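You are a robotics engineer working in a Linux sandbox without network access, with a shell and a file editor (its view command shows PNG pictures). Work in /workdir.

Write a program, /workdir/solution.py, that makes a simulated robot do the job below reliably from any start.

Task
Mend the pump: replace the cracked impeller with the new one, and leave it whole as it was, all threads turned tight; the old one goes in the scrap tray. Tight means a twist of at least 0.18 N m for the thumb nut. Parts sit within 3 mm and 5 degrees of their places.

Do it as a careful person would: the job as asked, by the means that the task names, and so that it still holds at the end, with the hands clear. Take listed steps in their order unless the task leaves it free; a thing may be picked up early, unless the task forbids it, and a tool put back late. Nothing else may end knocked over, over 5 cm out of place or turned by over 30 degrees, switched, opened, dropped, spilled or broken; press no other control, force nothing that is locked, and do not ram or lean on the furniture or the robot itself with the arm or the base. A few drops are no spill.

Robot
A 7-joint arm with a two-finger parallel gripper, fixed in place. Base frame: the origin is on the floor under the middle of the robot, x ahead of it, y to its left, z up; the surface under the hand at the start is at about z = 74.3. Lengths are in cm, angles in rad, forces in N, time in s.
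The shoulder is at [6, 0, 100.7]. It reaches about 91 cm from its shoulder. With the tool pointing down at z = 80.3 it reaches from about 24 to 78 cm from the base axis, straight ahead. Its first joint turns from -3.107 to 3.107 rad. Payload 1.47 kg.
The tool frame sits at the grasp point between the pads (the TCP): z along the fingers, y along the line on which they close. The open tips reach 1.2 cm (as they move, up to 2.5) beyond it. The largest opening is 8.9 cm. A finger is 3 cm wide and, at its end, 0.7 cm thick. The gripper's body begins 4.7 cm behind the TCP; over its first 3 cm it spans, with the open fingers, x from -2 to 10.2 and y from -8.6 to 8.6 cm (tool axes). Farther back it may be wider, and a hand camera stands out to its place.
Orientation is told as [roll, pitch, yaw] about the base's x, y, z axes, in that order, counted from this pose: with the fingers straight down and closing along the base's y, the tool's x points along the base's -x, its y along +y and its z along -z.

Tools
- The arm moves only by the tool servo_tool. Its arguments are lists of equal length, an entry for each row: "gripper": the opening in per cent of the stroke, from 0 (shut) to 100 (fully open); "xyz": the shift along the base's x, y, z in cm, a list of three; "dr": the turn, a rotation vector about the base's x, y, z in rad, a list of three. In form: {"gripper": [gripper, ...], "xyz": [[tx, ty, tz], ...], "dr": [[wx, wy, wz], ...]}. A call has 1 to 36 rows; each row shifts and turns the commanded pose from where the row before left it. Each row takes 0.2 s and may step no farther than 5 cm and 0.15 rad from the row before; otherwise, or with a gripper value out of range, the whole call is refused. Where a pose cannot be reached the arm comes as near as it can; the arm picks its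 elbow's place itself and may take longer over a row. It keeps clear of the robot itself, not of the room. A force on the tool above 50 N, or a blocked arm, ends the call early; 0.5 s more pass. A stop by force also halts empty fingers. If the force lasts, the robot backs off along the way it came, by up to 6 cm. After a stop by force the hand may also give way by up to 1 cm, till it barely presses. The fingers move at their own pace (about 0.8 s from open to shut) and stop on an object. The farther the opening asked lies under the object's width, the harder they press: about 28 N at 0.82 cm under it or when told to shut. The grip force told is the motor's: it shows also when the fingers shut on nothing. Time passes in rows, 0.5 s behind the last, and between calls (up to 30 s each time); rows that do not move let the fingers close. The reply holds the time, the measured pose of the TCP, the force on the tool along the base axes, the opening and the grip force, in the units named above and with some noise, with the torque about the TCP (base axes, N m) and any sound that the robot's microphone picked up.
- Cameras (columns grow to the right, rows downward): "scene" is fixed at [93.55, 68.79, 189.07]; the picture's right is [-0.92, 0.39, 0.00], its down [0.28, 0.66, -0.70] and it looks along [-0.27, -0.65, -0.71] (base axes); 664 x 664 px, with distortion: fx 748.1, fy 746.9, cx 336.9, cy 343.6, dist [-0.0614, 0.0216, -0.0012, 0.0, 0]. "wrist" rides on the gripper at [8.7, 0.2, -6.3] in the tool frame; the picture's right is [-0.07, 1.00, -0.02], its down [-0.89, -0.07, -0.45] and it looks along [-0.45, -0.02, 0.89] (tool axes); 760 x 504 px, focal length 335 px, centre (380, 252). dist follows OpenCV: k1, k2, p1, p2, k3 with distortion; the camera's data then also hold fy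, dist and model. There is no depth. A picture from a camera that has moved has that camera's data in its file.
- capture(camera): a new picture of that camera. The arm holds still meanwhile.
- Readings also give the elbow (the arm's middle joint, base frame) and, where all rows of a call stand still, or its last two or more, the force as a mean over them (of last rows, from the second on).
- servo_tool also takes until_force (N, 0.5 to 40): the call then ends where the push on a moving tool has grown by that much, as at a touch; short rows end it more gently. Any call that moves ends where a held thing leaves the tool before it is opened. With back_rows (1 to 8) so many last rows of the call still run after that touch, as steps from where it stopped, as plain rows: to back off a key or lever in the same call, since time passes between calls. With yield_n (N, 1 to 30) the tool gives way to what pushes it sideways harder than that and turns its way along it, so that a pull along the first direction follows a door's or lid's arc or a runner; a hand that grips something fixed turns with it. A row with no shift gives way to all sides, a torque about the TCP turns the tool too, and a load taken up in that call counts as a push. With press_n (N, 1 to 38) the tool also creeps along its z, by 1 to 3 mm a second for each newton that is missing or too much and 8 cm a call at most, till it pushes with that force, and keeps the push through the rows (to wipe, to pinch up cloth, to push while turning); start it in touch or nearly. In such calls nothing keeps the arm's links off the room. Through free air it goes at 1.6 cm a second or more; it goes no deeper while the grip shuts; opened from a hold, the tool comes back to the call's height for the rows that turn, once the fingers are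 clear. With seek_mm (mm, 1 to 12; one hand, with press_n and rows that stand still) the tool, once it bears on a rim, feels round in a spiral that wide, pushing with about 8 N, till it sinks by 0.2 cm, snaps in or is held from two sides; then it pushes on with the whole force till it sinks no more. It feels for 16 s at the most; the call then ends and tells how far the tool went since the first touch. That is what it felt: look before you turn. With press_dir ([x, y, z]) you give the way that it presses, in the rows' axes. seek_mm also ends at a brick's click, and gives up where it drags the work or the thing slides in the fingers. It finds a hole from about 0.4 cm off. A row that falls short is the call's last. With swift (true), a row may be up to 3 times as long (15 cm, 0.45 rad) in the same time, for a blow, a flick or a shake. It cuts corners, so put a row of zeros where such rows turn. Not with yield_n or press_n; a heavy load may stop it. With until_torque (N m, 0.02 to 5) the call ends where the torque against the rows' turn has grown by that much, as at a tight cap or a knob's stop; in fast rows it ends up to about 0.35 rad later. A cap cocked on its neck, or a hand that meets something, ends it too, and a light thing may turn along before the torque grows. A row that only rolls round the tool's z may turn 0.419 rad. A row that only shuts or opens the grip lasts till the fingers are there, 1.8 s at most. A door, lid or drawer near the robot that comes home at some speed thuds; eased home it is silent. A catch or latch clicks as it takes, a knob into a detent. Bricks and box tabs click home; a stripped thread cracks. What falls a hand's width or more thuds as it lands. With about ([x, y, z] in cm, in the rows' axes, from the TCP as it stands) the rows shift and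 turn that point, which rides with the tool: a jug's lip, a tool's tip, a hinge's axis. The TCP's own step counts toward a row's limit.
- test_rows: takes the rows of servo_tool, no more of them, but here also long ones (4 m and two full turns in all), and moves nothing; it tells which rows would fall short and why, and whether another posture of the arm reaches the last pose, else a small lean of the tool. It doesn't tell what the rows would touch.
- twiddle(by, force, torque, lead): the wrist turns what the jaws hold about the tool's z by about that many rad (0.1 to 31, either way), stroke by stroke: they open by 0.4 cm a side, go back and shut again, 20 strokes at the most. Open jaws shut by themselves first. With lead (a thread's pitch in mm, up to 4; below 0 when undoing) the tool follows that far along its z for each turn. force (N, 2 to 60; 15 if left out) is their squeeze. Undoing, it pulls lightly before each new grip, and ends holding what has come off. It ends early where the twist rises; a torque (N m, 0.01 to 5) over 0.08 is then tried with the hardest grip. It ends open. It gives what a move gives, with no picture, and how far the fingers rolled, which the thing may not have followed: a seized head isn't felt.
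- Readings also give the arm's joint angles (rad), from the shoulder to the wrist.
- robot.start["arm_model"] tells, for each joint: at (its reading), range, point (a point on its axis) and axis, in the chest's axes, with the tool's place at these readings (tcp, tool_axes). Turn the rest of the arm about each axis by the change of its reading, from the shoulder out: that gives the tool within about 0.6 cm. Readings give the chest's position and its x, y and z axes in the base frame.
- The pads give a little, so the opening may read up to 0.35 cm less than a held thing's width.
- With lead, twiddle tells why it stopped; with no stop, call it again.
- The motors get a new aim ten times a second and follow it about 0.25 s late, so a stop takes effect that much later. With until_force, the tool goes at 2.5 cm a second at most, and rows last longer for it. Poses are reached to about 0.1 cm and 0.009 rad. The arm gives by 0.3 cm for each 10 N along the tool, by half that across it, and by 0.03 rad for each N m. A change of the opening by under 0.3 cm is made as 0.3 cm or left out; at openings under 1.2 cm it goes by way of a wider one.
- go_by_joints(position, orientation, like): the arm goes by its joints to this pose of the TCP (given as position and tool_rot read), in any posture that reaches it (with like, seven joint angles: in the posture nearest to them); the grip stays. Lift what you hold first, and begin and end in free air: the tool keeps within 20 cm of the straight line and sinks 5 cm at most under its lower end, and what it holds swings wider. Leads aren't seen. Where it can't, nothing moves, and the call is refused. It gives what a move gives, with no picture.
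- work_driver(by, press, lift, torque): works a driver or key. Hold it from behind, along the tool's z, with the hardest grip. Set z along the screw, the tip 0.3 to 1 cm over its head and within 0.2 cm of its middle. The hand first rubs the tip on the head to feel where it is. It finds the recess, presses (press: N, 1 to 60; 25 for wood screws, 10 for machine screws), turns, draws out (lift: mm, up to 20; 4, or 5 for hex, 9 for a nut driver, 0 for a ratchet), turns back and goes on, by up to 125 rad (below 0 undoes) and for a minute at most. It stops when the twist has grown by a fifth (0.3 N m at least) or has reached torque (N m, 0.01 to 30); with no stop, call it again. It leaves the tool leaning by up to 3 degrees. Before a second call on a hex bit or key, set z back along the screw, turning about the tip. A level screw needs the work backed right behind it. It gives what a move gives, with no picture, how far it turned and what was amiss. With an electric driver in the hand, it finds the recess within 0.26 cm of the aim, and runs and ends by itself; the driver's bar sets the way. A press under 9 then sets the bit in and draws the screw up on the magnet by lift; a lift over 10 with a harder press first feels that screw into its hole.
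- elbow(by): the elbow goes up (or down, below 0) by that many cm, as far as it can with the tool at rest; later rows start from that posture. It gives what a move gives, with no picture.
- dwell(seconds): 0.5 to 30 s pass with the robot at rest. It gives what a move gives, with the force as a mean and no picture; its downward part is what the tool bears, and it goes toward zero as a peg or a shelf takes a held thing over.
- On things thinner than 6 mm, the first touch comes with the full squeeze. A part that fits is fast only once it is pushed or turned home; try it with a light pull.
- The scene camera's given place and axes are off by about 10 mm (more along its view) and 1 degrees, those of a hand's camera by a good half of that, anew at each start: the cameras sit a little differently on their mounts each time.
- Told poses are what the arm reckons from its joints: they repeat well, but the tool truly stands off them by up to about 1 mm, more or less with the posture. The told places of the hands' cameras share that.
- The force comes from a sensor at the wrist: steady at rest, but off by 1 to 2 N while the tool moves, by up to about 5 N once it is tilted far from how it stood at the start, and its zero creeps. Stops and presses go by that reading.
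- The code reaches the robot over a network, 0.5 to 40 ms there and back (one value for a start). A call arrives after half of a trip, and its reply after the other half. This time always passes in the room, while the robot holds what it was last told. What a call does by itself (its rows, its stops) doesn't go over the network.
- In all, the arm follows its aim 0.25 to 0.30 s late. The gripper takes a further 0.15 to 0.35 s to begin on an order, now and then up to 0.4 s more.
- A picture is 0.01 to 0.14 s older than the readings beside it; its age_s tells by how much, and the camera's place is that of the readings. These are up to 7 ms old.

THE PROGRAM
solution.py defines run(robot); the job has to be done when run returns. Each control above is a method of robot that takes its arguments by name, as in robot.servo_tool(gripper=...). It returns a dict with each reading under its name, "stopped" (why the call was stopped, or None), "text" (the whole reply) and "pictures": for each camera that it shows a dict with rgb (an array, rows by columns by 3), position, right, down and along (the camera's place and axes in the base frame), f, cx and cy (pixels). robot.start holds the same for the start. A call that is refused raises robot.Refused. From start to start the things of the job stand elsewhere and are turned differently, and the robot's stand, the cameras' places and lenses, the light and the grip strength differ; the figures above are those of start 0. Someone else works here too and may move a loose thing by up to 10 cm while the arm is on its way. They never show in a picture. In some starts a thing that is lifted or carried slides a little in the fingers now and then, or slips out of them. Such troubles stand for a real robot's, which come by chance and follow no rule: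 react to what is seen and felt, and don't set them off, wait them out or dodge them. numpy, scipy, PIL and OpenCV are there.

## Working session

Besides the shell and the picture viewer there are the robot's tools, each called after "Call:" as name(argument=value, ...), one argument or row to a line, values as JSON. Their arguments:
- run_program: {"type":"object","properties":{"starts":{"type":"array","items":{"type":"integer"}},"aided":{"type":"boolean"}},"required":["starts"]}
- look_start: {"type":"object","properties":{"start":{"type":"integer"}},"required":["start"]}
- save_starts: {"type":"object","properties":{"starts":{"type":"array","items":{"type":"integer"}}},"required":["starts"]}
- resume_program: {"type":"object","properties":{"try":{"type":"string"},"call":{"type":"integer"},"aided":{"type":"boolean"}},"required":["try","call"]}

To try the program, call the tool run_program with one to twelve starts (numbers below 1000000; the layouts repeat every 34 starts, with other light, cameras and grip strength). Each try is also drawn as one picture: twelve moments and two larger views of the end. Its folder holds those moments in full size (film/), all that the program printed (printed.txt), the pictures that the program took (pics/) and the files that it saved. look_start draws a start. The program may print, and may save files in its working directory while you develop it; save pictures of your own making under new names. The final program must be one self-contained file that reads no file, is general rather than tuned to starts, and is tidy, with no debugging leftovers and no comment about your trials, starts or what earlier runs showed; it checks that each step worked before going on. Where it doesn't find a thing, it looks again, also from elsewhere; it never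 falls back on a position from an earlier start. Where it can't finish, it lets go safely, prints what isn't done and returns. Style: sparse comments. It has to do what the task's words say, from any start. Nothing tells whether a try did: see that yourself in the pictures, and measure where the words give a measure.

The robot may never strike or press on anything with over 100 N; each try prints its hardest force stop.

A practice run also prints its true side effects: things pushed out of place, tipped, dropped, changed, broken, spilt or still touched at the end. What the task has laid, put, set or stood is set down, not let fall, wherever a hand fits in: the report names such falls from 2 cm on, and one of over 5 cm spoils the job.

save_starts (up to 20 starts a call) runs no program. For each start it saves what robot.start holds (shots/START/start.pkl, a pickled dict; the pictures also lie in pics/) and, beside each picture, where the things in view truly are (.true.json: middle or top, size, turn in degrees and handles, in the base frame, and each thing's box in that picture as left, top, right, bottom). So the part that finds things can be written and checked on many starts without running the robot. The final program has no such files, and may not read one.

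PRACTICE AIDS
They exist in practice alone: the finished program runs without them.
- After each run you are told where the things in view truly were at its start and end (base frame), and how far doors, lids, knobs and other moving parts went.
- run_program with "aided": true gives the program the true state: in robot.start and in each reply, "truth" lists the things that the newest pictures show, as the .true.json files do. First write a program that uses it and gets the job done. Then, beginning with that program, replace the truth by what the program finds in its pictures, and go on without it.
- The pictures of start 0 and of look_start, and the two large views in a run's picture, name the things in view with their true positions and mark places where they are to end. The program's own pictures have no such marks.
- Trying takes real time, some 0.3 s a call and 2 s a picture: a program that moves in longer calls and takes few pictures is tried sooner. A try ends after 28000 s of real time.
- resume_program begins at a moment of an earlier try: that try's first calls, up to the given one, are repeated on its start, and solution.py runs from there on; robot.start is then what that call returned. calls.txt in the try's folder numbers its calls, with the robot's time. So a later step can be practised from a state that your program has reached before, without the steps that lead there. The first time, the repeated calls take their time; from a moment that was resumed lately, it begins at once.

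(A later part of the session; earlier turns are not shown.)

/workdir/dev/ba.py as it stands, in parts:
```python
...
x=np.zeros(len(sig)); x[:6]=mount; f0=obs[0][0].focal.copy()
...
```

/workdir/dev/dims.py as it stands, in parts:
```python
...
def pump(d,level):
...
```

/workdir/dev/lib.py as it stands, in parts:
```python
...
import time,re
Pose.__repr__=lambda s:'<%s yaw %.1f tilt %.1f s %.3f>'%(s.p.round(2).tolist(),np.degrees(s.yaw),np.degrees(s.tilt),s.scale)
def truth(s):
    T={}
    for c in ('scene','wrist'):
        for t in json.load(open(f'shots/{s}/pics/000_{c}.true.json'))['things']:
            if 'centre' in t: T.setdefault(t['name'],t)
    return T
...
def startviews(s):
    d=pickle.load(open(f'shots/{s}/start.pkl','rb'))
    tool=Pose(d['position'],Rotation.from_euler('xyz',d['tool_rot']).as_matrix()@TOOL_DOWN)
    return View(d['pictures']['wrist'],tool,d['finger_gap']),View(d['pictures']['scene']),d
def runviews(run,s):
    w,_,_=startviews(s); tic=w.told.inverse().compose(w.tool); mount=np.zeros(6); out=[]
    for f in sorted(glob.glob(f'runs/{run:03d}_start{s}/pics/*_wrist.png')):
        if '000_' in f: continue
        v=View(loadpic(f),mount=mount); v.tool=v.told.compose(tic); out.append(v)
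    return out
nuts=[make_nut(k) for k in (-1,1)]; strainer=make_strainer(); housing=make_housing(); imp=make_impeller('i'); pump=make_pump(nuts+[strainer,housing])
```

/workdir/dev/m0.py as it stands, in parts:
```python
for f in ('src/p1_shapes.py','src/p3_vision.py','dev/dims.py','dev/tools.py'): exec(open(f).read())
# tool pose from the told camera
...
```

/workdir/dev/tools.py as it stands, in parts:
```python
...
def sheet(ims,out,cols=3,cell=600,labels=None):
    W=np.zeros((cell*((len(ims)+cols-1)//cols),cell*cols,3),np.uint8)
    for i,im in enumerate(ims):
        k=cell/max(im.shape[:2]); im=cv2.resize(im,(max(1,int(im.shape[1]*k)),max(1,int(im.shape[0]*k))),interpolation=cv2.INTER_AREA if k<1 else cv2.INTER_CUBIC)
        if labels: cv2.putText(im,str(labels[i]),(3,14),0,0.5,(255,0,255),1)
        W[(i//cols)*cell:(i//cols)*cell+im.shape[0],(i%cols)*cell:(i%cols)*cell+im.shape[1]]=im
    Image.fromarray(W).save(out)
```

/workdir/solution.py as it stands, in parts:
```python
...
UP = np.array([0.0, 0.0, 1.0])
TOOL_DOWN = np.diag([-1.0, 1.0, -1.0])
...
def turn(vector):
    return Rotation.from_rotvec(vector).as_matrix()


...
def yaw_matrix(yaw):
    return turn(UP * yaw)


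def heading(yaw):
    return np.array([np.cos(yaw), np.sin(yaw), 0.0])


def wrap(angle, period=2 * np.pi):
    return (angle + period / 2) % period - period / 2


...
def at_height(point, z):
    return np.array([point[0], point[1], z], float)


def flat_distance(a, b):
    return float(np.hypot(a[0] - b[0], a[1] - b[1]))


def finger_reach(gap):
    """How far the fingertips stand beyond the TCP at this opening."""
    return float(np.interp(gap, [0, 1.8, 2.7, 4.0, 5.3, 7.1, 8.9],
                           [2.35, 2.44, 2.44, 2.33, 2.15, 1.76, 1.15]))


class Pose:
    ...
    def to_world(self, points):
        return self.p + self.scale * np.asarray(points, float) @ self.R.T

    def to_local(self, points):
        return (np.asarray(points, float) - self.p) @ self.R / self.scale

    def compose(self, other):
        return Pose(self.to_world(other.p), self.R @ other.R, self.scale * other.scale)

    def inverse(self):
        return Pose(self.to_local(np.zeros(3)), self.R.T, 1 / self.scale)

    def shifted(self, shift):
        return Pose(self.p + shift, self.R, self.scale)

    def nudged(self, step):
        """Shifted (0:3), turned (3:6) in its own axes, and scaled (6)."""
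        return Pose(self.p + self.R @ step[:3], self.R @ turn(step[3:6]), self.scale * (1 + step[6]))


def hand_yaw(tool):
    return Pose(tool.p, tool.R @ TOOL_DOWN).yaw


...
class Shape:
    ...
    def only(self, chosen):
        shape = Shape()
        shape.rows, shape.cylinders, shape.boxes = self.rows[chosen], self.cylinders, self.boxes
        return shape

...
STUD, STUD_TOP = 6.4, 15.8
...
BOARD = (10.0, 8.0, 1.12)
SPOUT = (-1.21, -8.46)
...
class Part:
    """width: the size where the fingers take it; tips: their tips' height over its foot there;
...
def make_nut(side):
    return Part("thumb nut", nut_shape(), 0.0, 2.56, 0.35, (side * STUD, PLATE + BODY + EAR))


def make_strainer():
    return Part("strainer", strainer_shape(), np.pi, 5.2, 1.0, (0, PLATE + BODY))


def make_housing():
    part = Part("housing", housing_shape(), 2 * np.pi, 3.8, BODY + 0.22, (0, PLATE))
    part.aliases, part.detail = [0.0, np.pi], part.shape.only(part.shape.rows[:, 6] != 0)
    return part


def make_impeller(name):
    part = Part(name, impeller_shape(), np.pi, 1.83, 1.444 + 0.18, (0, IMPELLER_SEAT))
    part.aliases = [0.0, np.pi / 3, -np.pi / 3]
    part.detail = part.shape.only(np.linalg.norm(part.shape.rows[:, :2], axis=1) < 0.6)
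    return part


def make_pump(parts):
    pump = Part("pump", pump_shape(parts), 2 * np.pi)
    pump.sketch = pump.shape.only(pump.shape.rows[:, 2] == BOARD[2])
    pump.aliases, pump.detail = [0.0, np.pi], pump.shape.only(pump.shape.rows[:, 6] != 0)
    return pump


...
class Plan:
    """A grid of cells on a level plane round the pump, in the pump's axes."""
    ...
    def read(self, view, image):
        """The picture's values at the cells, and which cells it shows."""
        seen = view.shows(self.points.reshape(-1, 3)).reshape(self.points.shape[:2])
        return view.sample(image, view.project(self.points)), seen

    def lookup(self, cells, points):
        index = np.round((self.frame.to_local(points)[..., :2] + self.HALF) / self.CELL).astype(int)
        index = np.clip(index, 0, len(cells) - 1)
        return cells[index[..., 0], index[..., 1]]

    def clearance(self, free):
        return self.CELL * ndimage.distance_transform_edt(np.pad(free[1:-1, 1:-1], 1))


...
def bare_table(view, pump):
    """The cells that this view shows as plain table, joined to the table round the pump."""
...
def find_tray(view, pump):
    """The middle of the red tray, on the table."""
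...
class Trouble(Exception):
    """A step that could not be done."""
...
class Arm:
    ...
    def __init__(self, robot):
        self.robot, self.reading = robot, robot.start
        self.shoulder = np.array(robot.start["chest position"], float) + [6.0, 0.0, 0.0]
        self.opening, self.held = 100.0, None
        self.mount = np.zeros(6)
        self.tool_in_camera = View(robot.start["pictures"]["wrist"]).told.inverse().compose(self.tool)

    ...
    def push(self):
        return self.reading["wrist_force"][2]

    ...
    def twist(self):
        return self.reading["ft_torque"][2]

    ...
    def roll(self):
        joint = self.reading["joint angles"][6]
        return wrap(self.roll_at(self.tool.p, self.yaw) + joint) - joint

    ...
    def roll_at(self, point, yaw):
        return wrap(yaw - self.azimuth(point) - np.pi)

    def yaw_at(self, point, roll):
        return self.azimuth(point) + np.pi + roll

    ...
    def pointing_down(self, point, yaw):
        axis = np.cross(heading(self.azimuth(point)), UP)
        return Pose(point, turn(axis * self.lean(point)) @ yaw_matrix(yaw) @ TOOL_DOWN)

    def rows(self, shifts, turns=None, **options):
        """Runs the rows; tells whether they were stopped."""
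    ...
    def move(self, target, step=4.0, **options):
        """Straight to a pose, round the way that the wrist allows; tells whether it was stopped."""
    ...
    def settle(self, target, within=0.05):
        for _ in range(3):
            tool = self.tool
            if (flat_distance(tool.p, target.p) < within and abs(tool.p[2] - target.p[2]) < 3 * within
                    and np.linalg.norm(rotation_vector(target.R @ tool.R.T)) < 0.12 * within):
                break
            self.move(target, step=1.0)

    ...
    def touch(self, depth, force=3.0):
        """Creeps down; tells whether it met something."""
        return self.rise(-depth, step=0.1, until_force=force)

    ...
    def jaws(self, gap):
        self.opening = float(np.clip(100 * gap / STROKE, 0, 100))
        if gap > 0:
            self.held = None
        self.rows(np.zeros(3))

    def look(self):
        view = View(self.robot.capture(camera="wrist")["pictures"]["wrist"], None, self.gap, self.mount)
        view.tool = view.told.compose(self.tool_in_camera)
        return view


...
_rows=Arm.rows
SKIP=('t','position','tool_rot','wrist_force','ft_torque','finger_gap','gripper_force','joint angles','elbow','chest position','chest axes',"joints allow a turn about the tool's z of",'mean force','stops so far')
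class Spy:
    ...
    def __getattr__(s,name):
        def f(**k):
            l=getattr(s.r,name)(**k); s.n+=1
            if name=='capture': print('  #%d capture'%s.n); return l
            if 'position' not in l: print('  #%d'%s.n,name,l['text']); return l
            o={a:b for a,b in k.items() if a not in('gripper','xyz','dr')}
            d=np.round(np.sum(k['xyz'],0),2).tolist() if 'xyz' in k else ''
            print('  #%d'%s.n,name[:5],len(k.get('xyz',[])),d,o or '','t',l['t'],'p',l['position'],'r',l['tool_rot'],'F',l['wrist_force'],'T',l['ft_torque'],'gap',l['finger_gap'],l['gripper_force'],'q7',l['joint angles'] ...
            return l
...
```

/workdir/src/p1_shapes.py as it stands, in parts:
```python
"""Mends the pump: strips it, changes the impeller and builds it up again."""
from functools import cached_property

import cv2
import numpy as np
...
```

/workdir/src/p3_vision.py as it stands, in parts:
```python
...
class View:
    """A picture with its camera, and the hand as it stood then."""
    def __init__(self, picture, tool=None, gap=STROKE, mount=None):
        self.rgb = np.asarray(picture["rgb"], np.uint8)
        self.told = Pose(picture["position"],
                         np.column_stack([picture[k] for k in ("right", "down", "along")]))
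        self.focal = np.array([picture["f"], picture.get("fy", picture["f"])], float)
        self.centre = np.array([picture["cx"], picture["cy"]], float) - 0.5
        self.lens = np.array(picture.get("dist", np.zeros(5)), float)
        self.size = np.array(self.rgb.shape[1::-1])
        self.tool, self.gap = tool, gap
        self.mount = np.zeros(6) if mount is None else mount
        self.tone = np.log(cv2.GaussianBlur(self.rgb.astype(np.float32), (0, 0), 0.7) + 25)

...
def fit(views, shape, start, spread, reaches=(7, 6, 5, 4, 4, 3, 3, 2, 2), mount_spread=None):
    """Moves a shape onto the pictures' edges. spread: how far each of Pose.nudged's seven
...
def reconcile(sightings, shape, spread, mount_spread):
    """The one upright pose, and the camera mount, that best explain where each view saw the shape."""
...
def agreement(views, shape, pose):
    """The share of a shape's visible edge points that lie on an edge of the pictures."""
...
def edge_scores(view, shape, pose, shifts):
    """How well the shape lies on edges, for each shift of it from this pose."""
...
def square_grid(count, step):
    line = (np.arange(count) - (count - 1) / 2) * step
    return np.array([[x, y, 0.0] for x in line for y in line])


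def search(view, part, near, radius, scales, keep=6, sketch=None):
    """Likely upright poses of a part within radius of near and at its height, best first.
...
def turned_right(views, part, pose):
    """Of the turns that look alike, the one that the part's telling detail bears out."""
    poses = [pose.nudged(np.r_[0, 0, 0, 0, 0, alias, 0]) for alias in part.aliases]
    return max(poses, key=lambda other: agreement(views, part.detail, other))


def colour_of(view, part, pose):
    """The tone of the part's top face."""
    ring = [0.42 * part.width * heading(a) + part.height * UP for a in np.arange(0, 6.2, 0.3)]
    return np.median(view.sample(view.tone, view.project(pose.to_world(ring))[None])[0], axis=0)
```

```bash
cd /workdir && cat > src/p6_job.py <<'E'
# ---------------------------------------------------------------- the job

TABLE = 74.3  # roughly; measured at each start
SURE = 0.55   # the agreement from which a shape counts as seen
PITCH = 0.1
TIGHT, TIGHTEN_TO = 0.18, 0.28

# The hand's body from above, for a yaw of 0, and the discs that cover the tall part of the pump.
HAND = np.array([4.5 * heading(a) for a in np.arange(0, 6.2, np.pi / 4)]
                + [[x, y, 0] for x in (-2.2, 2.2) for y in (-8.8, -6.5, 6.5, 8.8)]
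                + [[x, y, 0] for x in (-11, -8) for y in (-4, 0, 4)])
PUMP_DISCS = np.array([[0, 0, 6.2], [STUD, 0, 1.7], [-STUD, 0, 1.7], [SPOUT[0], SPOUT[1] + 1.2, 1.5]])


class Job:
    def __init__(self, robot):
        self.robot, self.arm = robot, Arm(robot)
        self.nuts = [make_nut(side) for side in (-1, 1)]
        self.strainer, self.housing = make_strainer(), make_housing()
        self.old, self.new = make_impeller("cracked impeller"), make_impeller("new impeller")
        self.covers = [self.housing, self.strainer] + self.nuts
        self.whole = make_pump(self.covers)
        self.pump = self.tray = self.bare = None
        self.spots, self.bad_spots = {}, []

    # ------------------------------------------------------------ getting about

    @property
    def scale(self):
        return self.pump.scale

    @property
    def table(self):
        return self.pump.p[2]

    @property
    def top(self):
        return self.table + self.whole.height * self.scale

    @property
    def work_yaw(self):
        """The hand's yaw at the pump: the fingers close across the line of the studs."""
        return min((self.pump.yaw, self.pump.yaw + np.pi), key=lambda yaw: abs(self.arm.roll_at(self.pump.p, yaw)))

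    def home(self, part):
        return self.pump.compose(part.seat)

    def rise_clear(self):
        arm = self.arm
        if arm.tool.p[2] < self.top + 5.5:
            arm.move(arm.pointing_down(at_height(arm.tool.p, self.top + 7), arm.yaw), step=3.0)

    def travel(self, point, yaw, height=None):
        """Up, and over everything to above a point."""
        self.rise_clear()
        point = at_height(point, self.top + 7 if height is None else height)
        if self.arm.move(self.arm.pointing_down(point, yaw)):
            raise Trouble("the arm met something on its way")

    def pump_distance(self, points):
        offsets = self.pump.to_local(points)[..., None, :2] - PUMP_DISCS[:, :2]
        return self.scale * (np.linalg.norm(offsets, axis=-1) - PUMP_DISCS[:, 2]).min(-1)

    def roomy_yaws(self, point, yaws):
        """These yaws of the hand, sorted by the room that it has for going down at a point."""
        def room(yaw):
            body = point + HAND @ yaw_matrix(yaw).T
            roll = abs(self.arm.roll_at(point, yaw))
            return (min(self.pump_distance(body).min(), 2.5) + Plan(self.pump).lookup(self.bare, body).mean()
                    - 0.05 * abs(wrap(yaw - self.work_yaw)) - 10 * (roll > Arm.ROLL))
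        return sorted(yaws, key=room, reverse=True)

    # ------------------------------------------------------------ the survey

    def glimpses(self):
        arm, pictures = self.arm, self.robot.start["pictures"]
        yield View(pictures["wrist"], arm.tool, arm.gap)
        yield View(pictures["scene"])
        for azimuth in (-0.7, -1.4, 0.0, 0.7, 1.4):
            point = at_height(arm.shoulder + 48 * heading(azimuth), TABLE + 40)
            arm.move(arm.pointing_down(point, arm.yaw_at(point, -2.6)))
            yield arm.look()

    def spot_pump(self, view, near, radius):
        shape, near = self.whole.shape, at_height(near, TABLE)
        if radius > 20:
            board = shape.only(shape.rows[:, 2] == BOARD[2])
            poses = search(view, self.whole, near, radius, (0.95, 1.0, 1.05), keep=10, sketch=board)
        else:
            poses = search(view, self.whole, near, radius, np.arange(0.86, 1.15, 0.02), keep=3)
        poses = [fit([view], shape, pose, [1, 1, 1.5, 0.015, 0.015, 0.1, 0.04]) for pose in poses]
        best = max(poses, key=lambda pose: agreement([view], shape, pose), default=None)
        return turned_right([view], self.whole, best) if best and agreement([view], shape, best) > SURE else None

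    def find_pump(self):
        arm = self.arm
        for view in self.glimpses():
            pose = self.spot_pump(view, np.zeros(3), 85)
            if pose:
                arm.move(arm.pointing_down(at_height(pose.p, TABLE + 32), arm.yaw_at(pose.p, -2.5)))
                view = arm.look()
                pose = self.spot_pump(view, pose.p, 9)
            if pose:
                self.pump = pose
                return view
        raise Trouble("the pump is not to be seen")

    def survey(self):
        """Measures the pump together with the wrist camera's mount, and maps the table."""
        arm = self.arm
        views = [self.find_pump()]
        for roll in (-2.5, -1.2, 0.0, 1.3, 2.6):
            self.travel(self.pump.p, arm.yaw_at(self.pump.p, roll), self.top + 8)
            views.append(arm.look())
        outward = heading(arm.azimuth(self.pump.p))
        for side in (-1, 1):
            point = self.pump.p - 9 * outward + 18 * side * np.cross(UP, outward)
            self.travel(point, arm.yaw_at(point, 0.0), self.table + 36)
            views.append(arm.look())
        sightings = [(view, self.spot_pump(view, self.pump.p, 3)) for view in views]
        sightings = [(view, pose) for view, pose in sightings if pose]
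        for _, pose in sightings:
            alike = [(view, other) for view, other in sightings if abs(wrap(other.yaw - pose.yaw)) < 0.2]
            if len(alike) >= 5:
                break
        else:
            raise Trouble("the pump could not be measured")
        spread, mount_spread = [2, 2, 2, 0, 0, 0.1, 0.1], [0.6] * 3 + [0.012] * 3
        pose = reconcile(alike, self.whole.shape, spread, mount_spread)
        self.pump = fit(views, self.whole.shape, pose, spread, (4, 3, 3, 2, 2, 2), mount_spread)
        self.feel_height()
        self.bare = np.any([bare_table(view, self.pump) for view in views], axis=0)
        for view in views[::-1]:
            if self.tray is None:
                self.tray = find_tray(view, self.pump)
            self.new.pose = self.new.pose or self.seek(view, self.new, self.pump.p, 50)
        for part in self.covers:
            part.pose = self.home(part)
            self.spots[part] = self.choose_spot(part)
        if self.tray is None:
            self.locate_tray()
        if self.new.pose is None:
            self.locate(self.new)

    def feel_height(self):
        """Level pictures can't tell the camera's height from the pump's; a touch can."""
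        arm = self.arm
        self.travel(self.pump.p, self.work_yaw)
        arm.jaws(0)
        if not arm.rise(-8, step=0.25, until_force=2.5):
            raise Trouble("the pump's top is not where it was seen")
        error = arm.tool.p[2] - finger_reach(0) - self.top
        arm.rise(3)
        self.pump = self.pump.shifted(UP * error)
        arm.mount[:3] -= error * arm.tool_in_camera.R[:, 2]

    def choose_spot(self, part):
        """A bare place near the pump for a part, and the hand's yaw there."""
        plan = Plan(self.pump)
        free = self.bare.copy()
        taken = [(point, other.span * self.scale) for other, (point, _) in self.spots.items() if other is not part]
        for point, radius in taken + self.bad_spots:
            free &= np.linalg.norm(plan.points - point, axis=-1) > radius
        for_part, for_hand = plan.clearance(free), plan.clearance(self.bare)
        points = plan.points[::2, ::2].reshape(-1, 3)
        out = np.linalg.norm(points[:, :2] - self.arm.shoulder[:2], axis=1)
        points = points[(out > 30) & (out < 66) & (plan.lookup(for_part, points) > 3)]
        local = plan.frame.to_local(points)
        near = np.linalg.norm(local, axis=1) + 0.5 * np.abs(local[:, 1]) - np.minimum(plan.lookup(for_hand, points), 9)
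        outline = self.scale * part.shape.rows[::6, :3] @ yaw_matrix(self.pump.yaw - self.work_yaw).T
        best = (np.inf, None, None)
        for yaw in self.work_yaw + np.arange(8) * np.pi / 4:
            body = points[:, None] + HAND @ yaw_matrix(yaw).T
            room = plan.lookup(for_part, points[:, None] + outline @ yaw_matrix(yaw).T).min(1)
            rolls = np.array([self.arm.roll_at(point, yaw) for point in points])
            fits = (room > 2.5) & (self.pump_distance(body).min(1) > 3) & (np.abs(rolls) < 2.6)
            cost = (near + 40 * (plan.lookup(for_hand, body) < 1).mean(1) + 1.5 * abs(wrap(yaw - self.work_yaw)))
            if fits.any() and cost[fits].min() < best[0]:
                best = (cost[fits].min(), points[fits][cost[fits].argmin()], yaw)
        if best[1] is None:
            raise Trouble(f"there is no room to set the {part.name} down")
        return best[1:]

    # ------------------------------------------------------------ finding loose things

    def lookouts(self, near):
        """Views of the table: first from over a point, then from places round the pump."""
        arm = self.arm
        if near is not None:
            self.travel(near, arm.yaw_at(near, np.clip(arm.roll, -2.4, 2.4)))
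            yield arm.look()
        outward = heading(arm.azimuth(self.pump.p))
        for along, across, roll in ((-9, -18, 0), (-9, 18, 0), (-20, 0, -2.6), (-15, -30, -1.3), (-15, 30, 1.3)):
            point = self.pump.p + along * outward + across * np.cross(UP, outward)
            self.travel(point, arm.yaw_at(point, roll), self.table + 34)
            yield arm.look()

    def locate_tray(self):
        for view in self.lookouts(self.tray):
            tray = find_tray(view, self.pump)
            if tray is not None:
                self.tray = tray
                return
        raise Trouble("the scrap tray is not to be seen")

    def seek(self, view, part, near, radius):
        """The likeliest sighting of a part standing at the height of near, or None."""
        twins = [other for other in self.nuts + [self.old, self.new]
                 if other is not part and other.width == part.width and other.pose]
        best, most = None, -np.inf
        for pose in search(view, part, near, radius, (self.scale,), keep=3 if radius < 5 else 8):
            pose = fit([view], part.shape, pose, [1, 1, 0.1, 0, 0, 0.2 * bool(part.period), 0])
            pose = turned_right([view], part, pose)
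            merit = agreement([view], part.shape, pose)
            if merit < SURE or any(np.linalg.norm(pose.p - twin.pose.p) < part.span for twin in twins):
                continue
            if part is self.new and not is_yellow(colour_of(view, part, pose)):
                continue
            merit -= 0.1 * flat_distance(pose.p, near) / max(radius, 10)
            if merit > most:
                best, most = pose, merit
        return best

    def locate(self, part):
        near = part.pose and at_height(part.pose.p, self.table)
        for count, view in enumerate(self.lookouts(near)):
            if near is not None and count == 0:
                pose = self.seek(view, part, near, 2) or self.seek(view, part, near, 16)
            else:
                pose = self.seek(view, part, self.pump.p, 50)
            if pose:
                part.pose = pose
                return
        raise Trouble(f"the {part.name} is not to be seen")

    # ------------------------------------------------------------ taking and setting down

    def grip_pose(self, part, yaw, lift=0.0):
        point, reach = part.pose.to_world(UP * part.tips), finger_reach(part.width * self.scale)
        tool = self.arm.pointing_down(point + UP * (reach + lift), yaw)
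        return Pose(point - reach * tool.R[:, 2] + UP * (lift + 1.5 * abs(tool.R[2, 0])), tool.R)

    def open_for(self, part):
        self.arm.jaws(part.width * self.scale + (1.1 if part in self.nuts else 1.5))

    def hover(self, part, yaw):
        """Brings the open fingers just over a part; tells whether they got there."""
        self.travel(part.pose.p, yaw)
        self.open_for(part)
        return not self.arm.move(self.grip_pose(part, yaw, (part.height - part.tips) * self.scale + 1.0), until_force=6)

    def close_on(self, part, yaw):
        """From just over a part, takes it; tells whether the fingers hold it."""
        arm = self.arm
        arm.settle(self.grip_pose(part, yaw, (part.height - part.tips) * self.scale + 0.4), 0.1)
        if arm.move(self.grip_pose(part, yaw), step=0.3, until_force=4):
            return False
        arm.settle(self.grip_pose(part, yaw))
        return self.shut_on(part)

    def shut_on(self, part):
        arm = self.arm
        arm.jaws(0)
        if abs(arm.gap - part.width * self.scale) > 0.4:
            self.open_for(part)
            return False
        arm.held, part.in_hand = part, arm.tool.inverse().compose(part.pose)
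        return True

    def grip_yaws(self, part):
        """The hand's yaws for taking a loose part, best first."""
        if part in (self.housing, self.strainer):
            yaws = part.pose.yaw + np.array([0, np.pi])
        elif part is self.new:
            yaws = part.pose.yaw + self.work_yaw - self.home(part).yaw + np.arange(12) * np.pi / 6
        else:
            yaws = self.work_yaw + np.arange(12) * np.pi / 6
        return self.roomy_yaws(part.pose.p, yaws)

    def fetch(self, part):
        """Finds a loose part and takes it up."""
        arm, bumps = self.arm, 0
        for _ in range(6):
            self.locate(part)
            yaws = self.grip_yaws(part)
            yaw, seen = yaws[bumps % len(yaws)], part.pose
            if not self.hover(part, yaw):
                bumps += 1
                continue
            pose = self.seek(arm.look(), part, seen.p, 2)
            if pose:
                part.pose = pose
                if part in (self.housing, self.strainer):
                    yaw += wrap(pose.yaw - seen.yaw, np.pi)
                if self.close_on(part, yaw):
                    arm.rise(2.0, step=0.7)
                    return
        raise Trouble(f"the {part.name} could not be picked up")

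    def check_grip(self, part):
        """Sees how the part sits in the fingers now."""
        view = self.arm.look()
        pose = find_in_hand(view, part, view.tool.compose(part.in_hand))
        if pose:
            part.in_hand = view.tool.inverse().compose(pose)
        return pose is not None

    def carrying(self, part, point, yaw):
        """The tool's pose for holding a part upright at a point, leaning only where the reach needs it."""
        turned = Pose(point, yaw_matrix(yaw) @ TOOL_DOWN).compose(part.in_hand).yaw
        tool = Pose(point, turned, self.scale).compose(part.in_hand.inverse())
        lean = self.arm.pointing_down(tool.p, 0.0).R @ TOOL_DOWN
        return Pose(point + lean @ (tool.p - point), lean @ tool.R)

    def lowest(self, part):
        pose = self.arm.tool.compose(part.in_hand)
        return pose.to_world(part.shape.rows[:, :3] * [1, 1, 0])[:, 2].min()

    def let_go(self, part):
        pose = self.arm.tool.compose(part.in_hand)
        part.pose = Pose(pose.p, pose.yaw, self.scale)
        self.open_for(part)
        self.arm.rise((part.height - part.tips) * self.scale + 1.0, step=0.7)

    def set_down(self, part, point, yaw, slack=0.6):
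        """Lowers the part till it stands; keeps hold of it if it meets something else."""
        arm = self.arm
        self.travel(point, yaw)
        self.check_grip(part)
        above = self.carrying(part, point + UP * 1.2, yaw)
        above = above.shifted(UP * part.span * np.sin(above.compose(part.in_hand).tilt))
        stands = arm.move(above, until_force=5) or arm.touch(2.2)
        if stands and abs(self.lowest(part) - point[2]) < slack:
            self.let_go(part)
            return True
        return False

    def park(self, part):
        for _ in range(4):
            point, yaw = self.spots[part]
            if self.set_down(part, point, yaw):
                return
            self.bad_spots.append((point, part.span + 2))
            self.spots[part] = self.choose_spot(part)
        raise Trouble(f"the {part.name} could not be set down")

    # ------------------------------------------------------------ stripping the pump

    def regrip(self, nut, roll):
        """Lets go of a nut on its stud, rolls the wrist round and takes the nut again."""
        arm = self.arm
        self.open_for(nut)
        target = self.grip_pose(nut, arm.yaw_at(nut.pose.p, roll))
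        arm.spin(roll - arm.roll, rise=target.p[2] - arm.tool.p[2])
        arm.settle(target, 0.1)
        if not self.shut_on(nut):
            raise Trouble("a thumb nut is not on its stud")

    def comes_up(self, by=0.45):
        """Pulls lightly; tells whether what the fingers hold follows."""
        arm = self.arm
        height, push = arm.tool.p[2], arm.push
        arm.rise(by, step=0.16)
        return arm.tool.p[2] - height > 0.6 * by and arm.push - push > -3

    def unscrew(self, nut):
        arm, stroke = self.arm, 2 * Arm.ROLL
        yaw = arm.yaw_at(nut.pose.p, -Arm.ROLL)
        if not (self.hover(nut, yaw) and self.close_on(nut, yaw)):
            raise Trouble("a thumb nut could not be gripped")
        for _ in range(16):
            rise = PITCH * stroke / (2 * np.pi)
            arm.spin(stroke, rise)
            if self.comes_up():
                arm.rise(2.0, step=0.5)
                return
            arm.rise(-0.45)
            nut.pose = nut.pose.shifted(UP * rise)
            self.regrip(nut, -Arm.ROLL)
        raise Trouble("a thumb nut does not come off")

    def lift_off(self, part):
        arm = self.arm
        if not (self.hover(part, self.work_yaw) and self.close_on(part, self.work_yaw)):
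            raise Trouble(f"the {part.name} could not be gripped")
        if arm.rise((STUD_TOP - part.seat.p[2]) * self.scale + 0.6, step=0.25, until_force=25):
            raise Trouble(f"the {part.name} does not come off")

    def pull_impeller(self):
        arm, old = self.arm, self.old
        self.travel(self.pump.p, self.work_yaw)
        old.pose = self.home(old)
        self.hover(old, self.work_yaw)
        view = arm.look()
        old.pose = self.seek(view, old, old.pose.p, 1.5)
        if old.pose is None:
            raise Trouble("the cracked impeller is not to be seen")
        old.seat = self.new.seat = Pose(old.seat.p, old.pose.yaw - self.pump.yaw)
        old.pose = self.home(old)
        if not self.close_on(old, self.work_yaw):
            raise Trouble("the cracked impeller could not be gripped")
        arm.rise(3.5, step=0.2)

    def scrap(self):
        for _ in range(4):
            self.locate_tray()
            yaw = self.roomy_yaws(self.tray, self.work_yaw + np.arange(12) * np.pi / 6)[0]
            if self.set_down(self.old, self.tray + UP * 0.6, yaw, slack=0.9):
                return
        raise Trouble("the cracked impeller could not be put in the tray")

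    # ------------------------------------------------------------ building it up

    def seat_pose(self, part):
        """The tool's pose that holds the part on its seat, with the least roll of the wrist."""
        turns = np.arange(0, 6.2, part.period)
        poses = [self.home(part).nudged(np.r_[0, 0, 0, 0, 0, angle, 0]).compose(part.in_hand.inverse()) for angle in turns]
        return min(poses, key=lambda tool: abs(self.arm.roll_at(tool.p, hand_yaw(tool))))

    def insert(self, part, entry, force):
        """Lowers a part onto the studs or the shaft, which it meets entry cm over its seat."""
        arm = self.arm
        self.travel(self.pump.p, hand_yaw(self.seat_pose(part)))
        arm.move(self.seat_pose(part).shifted(UP * (entry + 1.2)), until_force=5)
        for attempt in range(9):
            self.check_grip(part)
            nudge = 0.13 * heading(attempt * 2.4) * np.sqrt(attempt / 2)
            target = self.seat_pose(part).shifted(nudge)
            arm.settle(target.shifted(UP * (entry + 0.6)), 0.1)
            arm.settle(target.shifted(UP * (entry + 0.25)), 0.04)
            arm.touch(entry + 0.7 + 0.03 * force, force)
            left = arm.tool.p[2] - target.p[2]
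            print("insert", part.name, round(left, 2))
            if left < 0.2:
                self.let_go(part)
                return
            arm.rise(entry + 1.0 - left + 0.03 * force, step=0.4)
        raise Trouble(f"the {part.name} does not go on")

    def run(self):
        self.survey()
        for nut in self.nuts:
            self.unscrew(nut)
            self.park(nut)
        for part in (self.strainer, self.housing):
            self.lift_off(part)
            self.park(part)
        self.pull_impeller()
        self.scrap()
        self.fetch(self.new)
        self.insert(self.new, 1.6 * self.scale, 18)
        for part in (self.housing, self.strainer):
            self.fetch(part)
            self.insert(part, (STUD_TOP - part.seat.p[2]) * self.scale, 5)
        self.fetch(self.nuts[0])


E
cat >> src/p3_vision.py <<'E'
def is_yellow(tone):
    red, green, blue = tone
    return green - blue > 0.15 and -0.1 < red - green < 0.35


def find_in_hand(view, part, expected):
    """A held part's pose, which may have slid or swung between the pads; None if it is not made out."""
    tool, shape = view.tool, part.shape
    pivot = tool.to_world(UP * (finger_reach(view.gap) - 0.5))
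    shifts = square_grid(21, 0.1)[:, [0, 2, 1]] @ tool.R.T
    tried = []
    for swing in np.arange(-6, 7) * 0.06:
        for twist in np.arange(-4, 5) * 0.03 if part.period else [0.0]:
            turned = turn(tool.R[:, 1] * swing) @ turn(expected.R[:, 2] * twist)
            pose = Pose(pivot + turned @ (expected.p - pivot), turned @ expected.R, expected.scale)
            scores = edge_scores(view, shape, pose, shifts)
            tried.append((scores.max(), pose.shifted(shifts[scores.argmax()])))
    slid = [pose for _, pose in sorted(tried, key=lambda entry: -entry[0])[:4]]
    spin = 0.05 * bool(part.period)
    steady = [fit([view], shape, start, [0.3, 0.3, 0.3, 0, 0, spin, 0])
              for start in (expected, Pose(slid[0].p, expected.R, expected.scale))]
    loose = [fit([view], shape, start, [0.3, 0.3, 0.3, 0.05, 0.05, spin, 0]) for start in slid]
    merits = [agreement([view], shape, pose) - 0.03 * (pose in loose) for pose in steady + loose]
    return (steady + loose)[np.argmax(merits)] if max(merits) > 0.45 else None


E
cat > dev/tail.py <<'E'
import pickle,time,sys,traceback,base64
LOG=open('log.txt','w',buffering=1)
def log(*a): print(*a,file=LOG)
SKIP=('t','position','tool_rot','wrist_force','ft_torque','finger_gap','gripper_force','joint angles','elbow','chest position','chest axes',"joints allow a turn about the tool's z of",'mean force','stops so far')
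class Spy:
    def __init__(s,r): s.r=r; s.start=r.start; s.Refused=r.Refused; s.n=0
    def __getattr__(s,name):
        def f(**k):
            l=getattr(s.r,name)(**k); s.n+=1
            if name=='capture': log('  #%d capture'%s.n); return l
            if 'position' not in l: log('  #%d'%s.n,name,l['text']); return l
            o={a:round(b,2) if isinstance(b,float) else b for a,b in k.items() if a not in('gripper','xyz','dr')}
            d=np.round(np.r_[np.sum(k['xyz'],0),np.sum(k['dr'],0)[2]],2).tolist() if 'xyz' in k else ''
            log('  #%d'%s.n,name[:5],len(k.get('xyz',[])),d,o or '','t',l['t'],'p',l['position'],'r',l['tool_rot'],'F',l['wrist_force'],'T',l['ft_torque'][2],'gap',l['finger_gap'],l['gripper_force'],'q7',l['joint angles'][6],[x[:60] for x in l['text'].split('\n') if x.split(':')[0] not in SKIP] or '')
            return l
        return f
Pose.__repr__=lambda s:'<%s yaw %.1f tilt %.1f s %.3f>'%(s.p.round(2).tolist(),np.degrees(s.yaw),np.degrees(s.tilt),s.scale)
Part.__repr__=lambda s:s.name
def enc(x,parts):
    if isinstance(x,Pose): return ('P',x.p,x.R,x.scale)
    if isinstance(x,Part): return ('T',parts.index(x))
    if isinstance(x,dict): return ('D',[(enc(k,parts),enc(v,parts)) for k,v in x.items()])
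    if isinstance(x,(list,tuple,set)): return ('L',type(x).__name__,[enc(v,parts) for v in x])
    return ('V',x)
def dec(x,parts):
    if x[0]=='P': return Pose(*x[1:])
    if x[0]=='T': return parts[x[1]]
    if x[0]=='D': return {dec(k,parts):dec(v,parts) for k,v in x[1]}
    if x[0]=='L': return dict(list=list,tuple=tuple,set=set)[x[1]](dec(v,parts) for v in x[2])
    return x[1]
def partsof(j): return j.covers+[j.old,j.new,j.whole]
def dump(j):
    P=partsof(j); keep=lambda o,skip:enc({k:v for k,v in vars(o).items() if k not in skip and not isinstance(v,Shape)},P)
    st=dict(job=keep(j,('robot','arm')),arm=keep(j.arm,('robot','reading')),parts=[keep(p,()) for p in P])
    import zlib; open('state_%d.bin'%j.robot.n,'wb').write(zlib.compress(pickle.dumps(st)))
def restore(robot,blob,n):
    import zlib; st=pickle.loads(zlib.decompress(base64.b64decode(blob))); spy=Spy(robot); spy.n=n
    if 'position' not in spy.start: spy.start=spy.dwell(seconds=0.5)
    spy.start=dict(spy.start,pictures={'wrist':dict(rgb=np.zeros((9,9,3)),position=[0,0,0],right=[1,0,0],down=[0,1,0],along=[0,0,1],f=1,cx=1,cy=1)})
    j=Job(spy); P=partsof(j); vars(j).update(dec(st['job'],P)); vars(j.arm).update(dec(st['arm'],P))
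    for p,s in zip(P,st['parts']): vars(p).update(dec(s,P))
    return j
def trace(name):
    f=getattr(Job,name)
    def g(self,*a,**k):
        sh=lambda x:x.round(2).tolist() if isinstance(x,np.ndarray) else round(x,2) if isinstance(x,float) else '' if isinstance(x,View) else x
        if name not in QUIET: log('>',name,*[sh(x) for x in a],'@',self.robot.n)
        if name in SAVE: dump(self)
        r=f(self,*a,**k)
        if name in ('seek','choose_spot'): log('<',name,*[sh(x) for x in a],'=',r,'%.2f'%agreement([a[0]],a[1].shape,r) if name=='seek' and r else '',np.round(colour_of(a[0],a[1],r),2) if name=='seek' and r else '')
        if name=='check_grip': log('< grip',a[0],r,'in hand',Pose([0,0,0],TOOL_DOWN).compose(a[0].in_hand))
        if name=='survey': log('< survey',self.pump,self.arm.mount.round(3),'tray',self.tray,'new',self.new.pose); pickle.dump((self.bare,self.pump.p,self.pump.yaw,[(p.name,s) for p,s in self.spots.items()]),open('bare.pkl','wb'))
        return r
    setattr(Job,name,g)
QUIET=('seek','choose_spot','check_grip')
SAVE=('unscrew','park','lift_off','pull_impeller','scrap','fetch','insert','screw_on','tighten','press_home','inspect','locate')
for _n in SAVE+QUIET+('survey',):
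    if hasattr(Job,_n): trace(_n)
E
cat > dev/x1.py <<'E'
def run(robot):
    job=Job(Spy(robot))
    try: job.run(); dump(job)
    except Trouble as e: print('TROUBLE',e); dump(job)
E
cat > dev/build.sh <<'E'
#!/bin/bash
# build.sh tail-file [state-file]
cd /workdir
cat src/p[1-6]*.py dev/tail.py > solution.py
if [ -n "$2" ]; then echo "BLOB='$(base64 -w0 $2)'; CALL=$(basename $2 .bin | cut -d_ -f2)" >> solution.py; fi
cat $1 >> solution.py
(cd /tmp && python -c "import runpy; runpy.run_path('/workdir/solution.py')")
E
chmod +x dev/build.sh; dev/build.sh dev/x1.py
cat > dev/t6.py <<'E'
exec(open('dev/lib.py').read()); exec(open('src/p6_job.py').read())
ims=[];lab=[]
for s in (1, 4, 10, 11, 16, 24, 26, 2, 19):
    V=runviews(12,s)[-8:]; p,R,S,m=pickle.load(open(f'dev/cal{s}.pkl','rb')); V[0].mount[:]=m
    class Rb: start=startviews(s)[2]
    j=Job(Rb); j.pump=Pose(p,R,S); t=time.time()
    j.bare=np.any([bare_table(v,j.pump) for v in V],axis=0)
    print(s,[None if (x:=find_tray(v,j.pump)) is None else x.round(1)[:2].tolist() for v in V[::-1][:4]],[j.seek(v,j.new,j.pump.p,50) for v in V[::-1][:3]],truth(s)['new impeller']['centre'])
    plan=Plan(j.pump); im=np.zeros((200,200,3),np.uint8)
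    for v in V[-2:]:
        a,seen=plan.read(v,v.rgb); im[seen]=a[seen]
    im[j.bare]=im[j.bare]*0.6+np.array([0,90,0]); im=cv2.resize(im,None,fx=3,fy=3)
    def dot(P,c):
        for q in (plan.frame.to_local(P)[:,:2]+50)*6: cv2.circle(im,(int(q[1]),int(q[0])),1,c,-1)
    for part in j.covers:
        j.spots[part]=pt,yaw=j.choose_spot(part)
        dot(pt+S*part.shape.rows[:,:3]@yaw_matrix(j.pump.yaw-j.work_yaw+yaw).T,(0,0,255)); dot(pt+HAND@yaw_matrix(yaw).T,(255,0,0))
    print('   %.1fs'%(time.time()-t))
    ims.append(im.transpose(1,0,2)[::-1].copy()); lab.append(s)
sheet(ims,'v/a.png',3,560,lab)
E
python dev/t6.py
```

```text
1 [None, [38.6, -42.0], [38.7, -42.1], [38.4, -42.0]] [<[22.21, -37.09, 73.91] yaw 167.7 tilt 0.0 s 0.953>, <[22.27, -37.02, 73.88] yaw 167.8 tilt 0.0 s 0.953>, None] [22.3, -37.0, 74.9]
   1.6s
4 [None, None, None, None] [<[22.66, -49.12, 74.48] yaw 107.8 tilt 0.0 s 0.951>, <[22.7, -49.1, 74.46] yaw 107.4 tilt 0.0 s 0.951>, <[22.63, -49.13, 74.45] yaw 107.4 tilt 0.0 s 0.951>] [22.7, -49.1, 76.2]
   1.6s
10 [[30.9, -41.5], [30.3, -40.7], [30.8, -41.7], [30.6, -41.4]] [<[34.78, -29.67, 73.64] yaw 65.1 tilt 0.0 s 0.973>, <[34.85, -29.6, 73.62] yaw 64.9 tilt 0.0 s 0.973>, <[34.84, -29.58, 73.64] yaw 62.6 tilt 0.0 s 0.973>] [34.9, -29.7, 75.7]
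   1.5s
11 [None, None, None, [43.2, -60.8]] [<[39.01, -45.24, 73.65] yaw 134.7 tilt 0.0 s 0.939>, <[39.04, -45.2, 73.6] yaw 134.3 tilt 0.0 s 0.939>, <[39.03, -45.26, 73.61] yaw 134.1 tilt 0.0 s 0.939>] [39.0, -45.3, 74.7]
   1.6s
16 [None, None, None, None] [<[48.23, -30.56, 74.0] yaw 51.2 tilt 0.0 s 1.063>, <[48.26, -30.54, 73.99] yaw 51.3 tilt 0.0 s 1.063>, <[48.24, -30.56, 74.0] yaw 51.3 tilt 0.0 s 1.063>] [48.2, -30.5, 75.8]
   1.7s
24 [[29.5, -65.6], [30.6, -66.0], [29.5, -65.5], [29.4, -66.2]] [<[15.75, -53.53, 73.09] yaw 75.4 tilt 0.0 s 0.930>, <[15.58, -53.5, 73.06] yaw 77.0 tilt 0.0 s 0.930>, <[15.57, -53.5, 73.08] yaw 76.9 tilt 0.0 s 0.930>] [15.5, -53.5, 74.3]
   1.5s
26 [None, [46.4, -40.0], [46.3, -40.0], None] [<[50.25, -13.52, 73.42] yaw 51.5 tilt 0.0 s 1.011>, <[50.28, -13.55, 73.46] yaw 111.2 tilt 0.0 s 1.011>, None] [50.4, -13.5, 75.9]
   1.7s
2 [None, None, None, [17.3, -62.3]] [<[12.01, -47.69, 73.84] yaw 135.6 tilt 0.0 s 0.964>, <[11.98, -47.7, 73.77] yaw 136.2 tilt 0.0 s 0.964>, <[12.06, -47.67, 73.89] yaw 15.6 tilt 0.0 s 0.964>] [12.0, -47.8, 75.7]
   1.6s
19 [None, None, [32.2, -62.5], None] [None, <[30.73, -38.87, 73.09] yaw 128.9 tilt 0.0 s 1.014>, <[30.67, -38.91, 73.06] yaw 128.2 tilt 0.0 s 1.014>] [30.7, -38.9, 74.5]
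   1.7s
```

View /workdir/v/a.png

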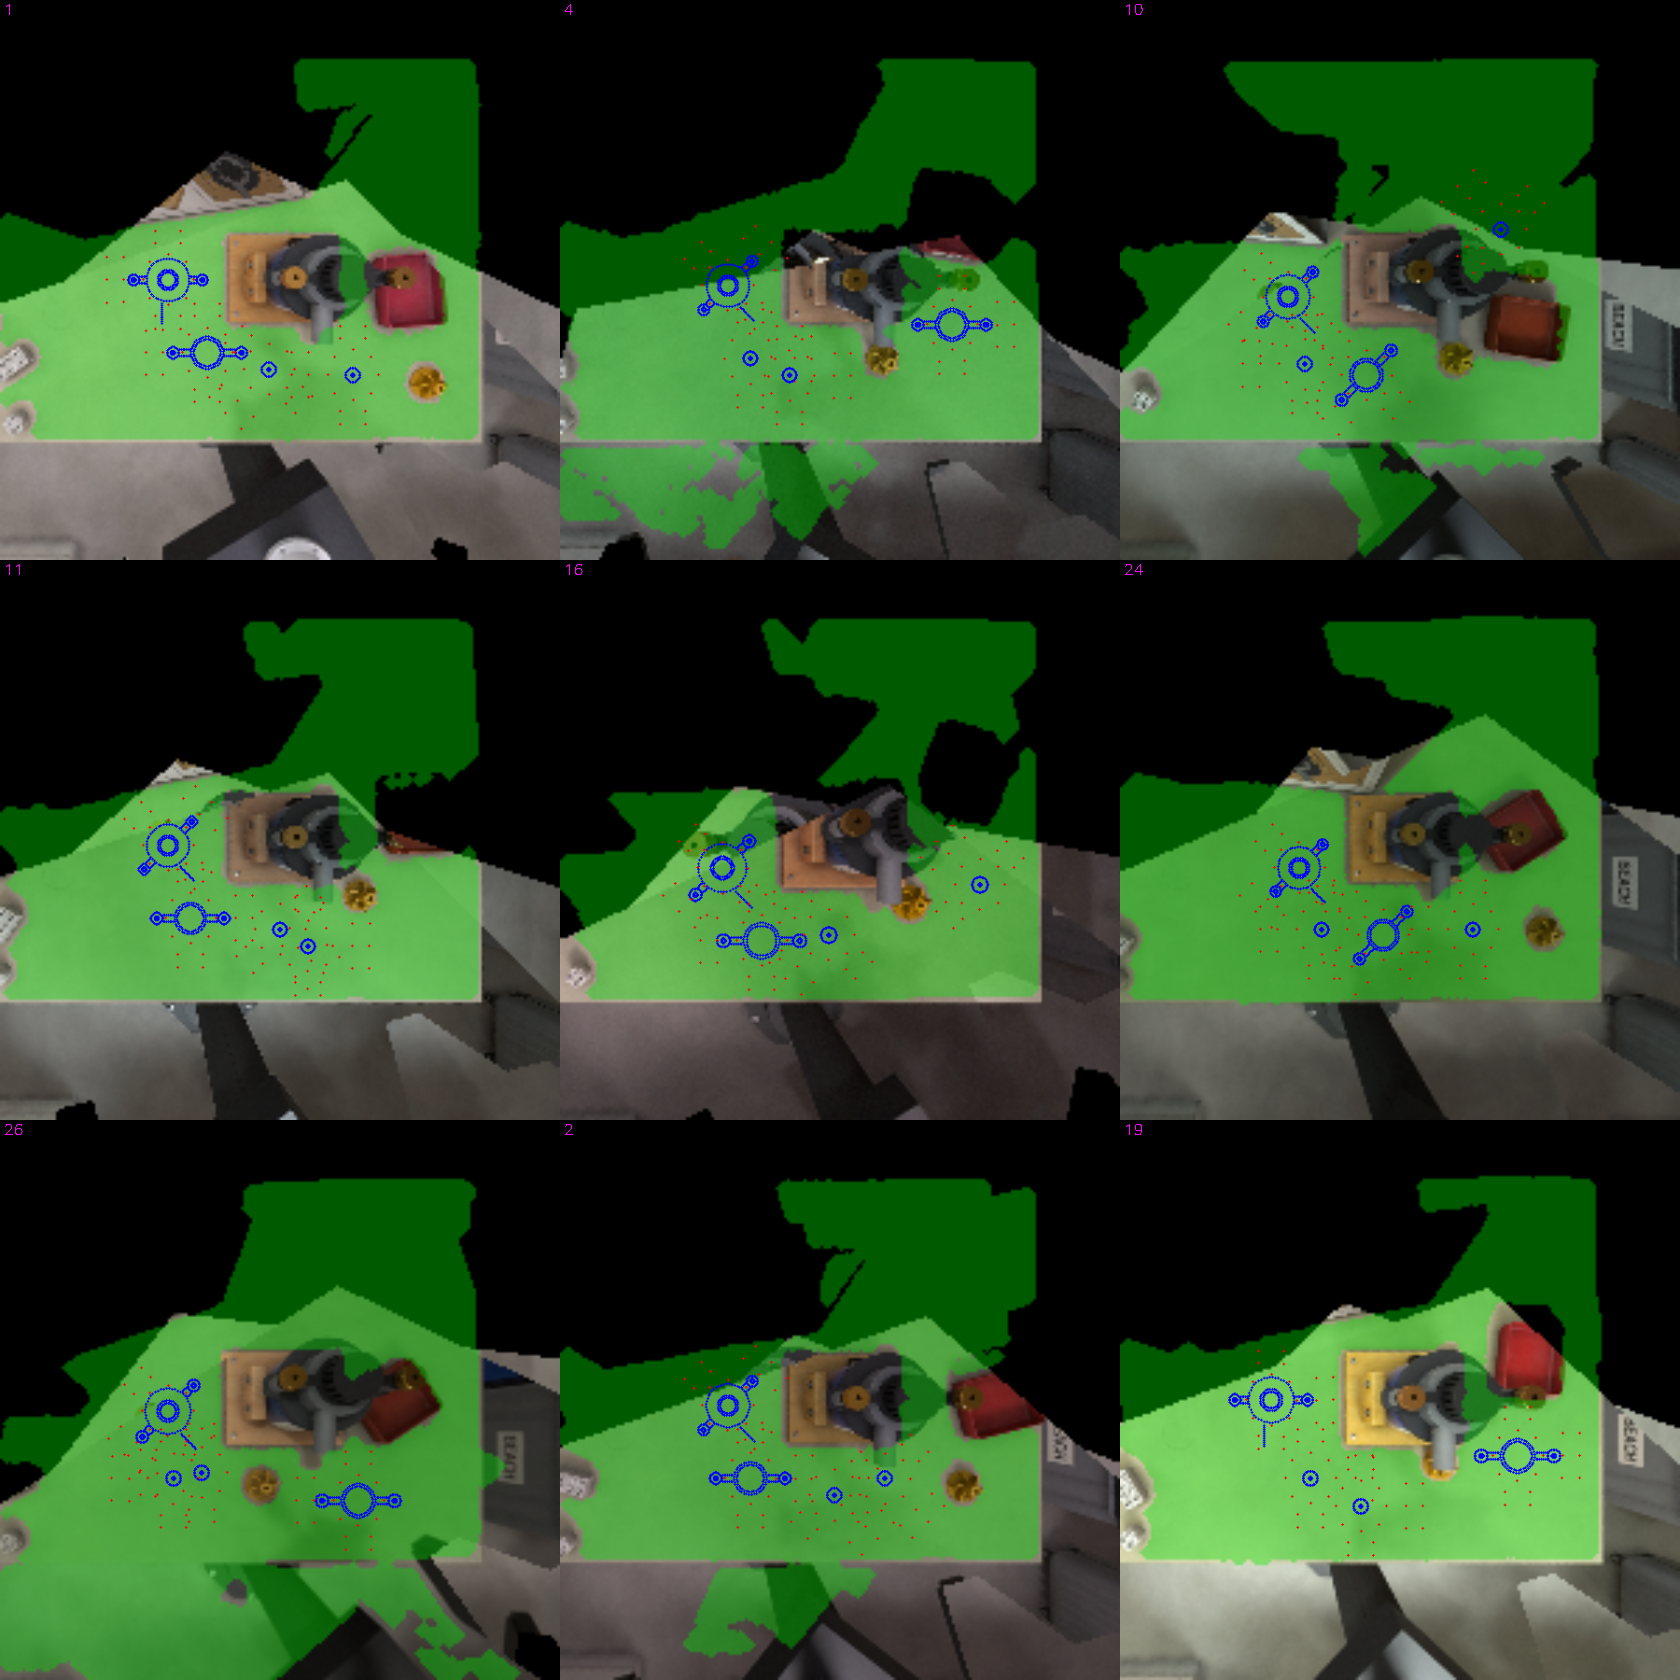

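```bash
cd /workdir && python - <<'E'
s=open('src/p6_job.py').read()
s=s.replace('''        outward = heading(arm.azimuth(self.pump.p))
        for side in (-1, 1):
            point = self.pump.p - 9 * outward + 18 * side * np.cross(UP, outward)
            self.travel(point, arm.yaw_at(point, 0.0), self.table + 36)
            views.append(arm.look())
''','''        views += islice(self.lookouts(None), 2)
''')
s=s.replace('''        for along, across, roll in ((-9, -18, 0), (-9, 18, 0), (-20, 0, -2.6), (-15, -30, -1.3), (-15, 30, 1.3)):
            point = self.pump.p + along * outward + across * np.cross(UP, outward)
            self.travel(point, arm.yaw_at(point, roll), self.table + 34)
''','''        for along, across, roll in ((-17, -15, 2.7), (-17, 15, -2.7), (-9, 18, 0), (-9, -18, 0), (-3, -22, 1.6)):
            point = self.pump.p + along * outward + across * np.cross(UP, outward)
            self.travel(point, arm.yaw_at(point, roll), self.table + 36)
''')
s=s.replace("taken = [(point, other.span * self.scale) for","taken = [(point, other.span + 2) for")
open('src/p6_job.py','w').write(s)
s=open('src/p1_shapes.py').read().replace("from functools import cached_property\n","from functools import cached_property\nfrom itertools import islice\n"); open('src/p1_shapes.py','w').write(s)
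E
dev/build.sh dev/x1.py; wc -l solution.py
```

```text
1243 solution.py
```

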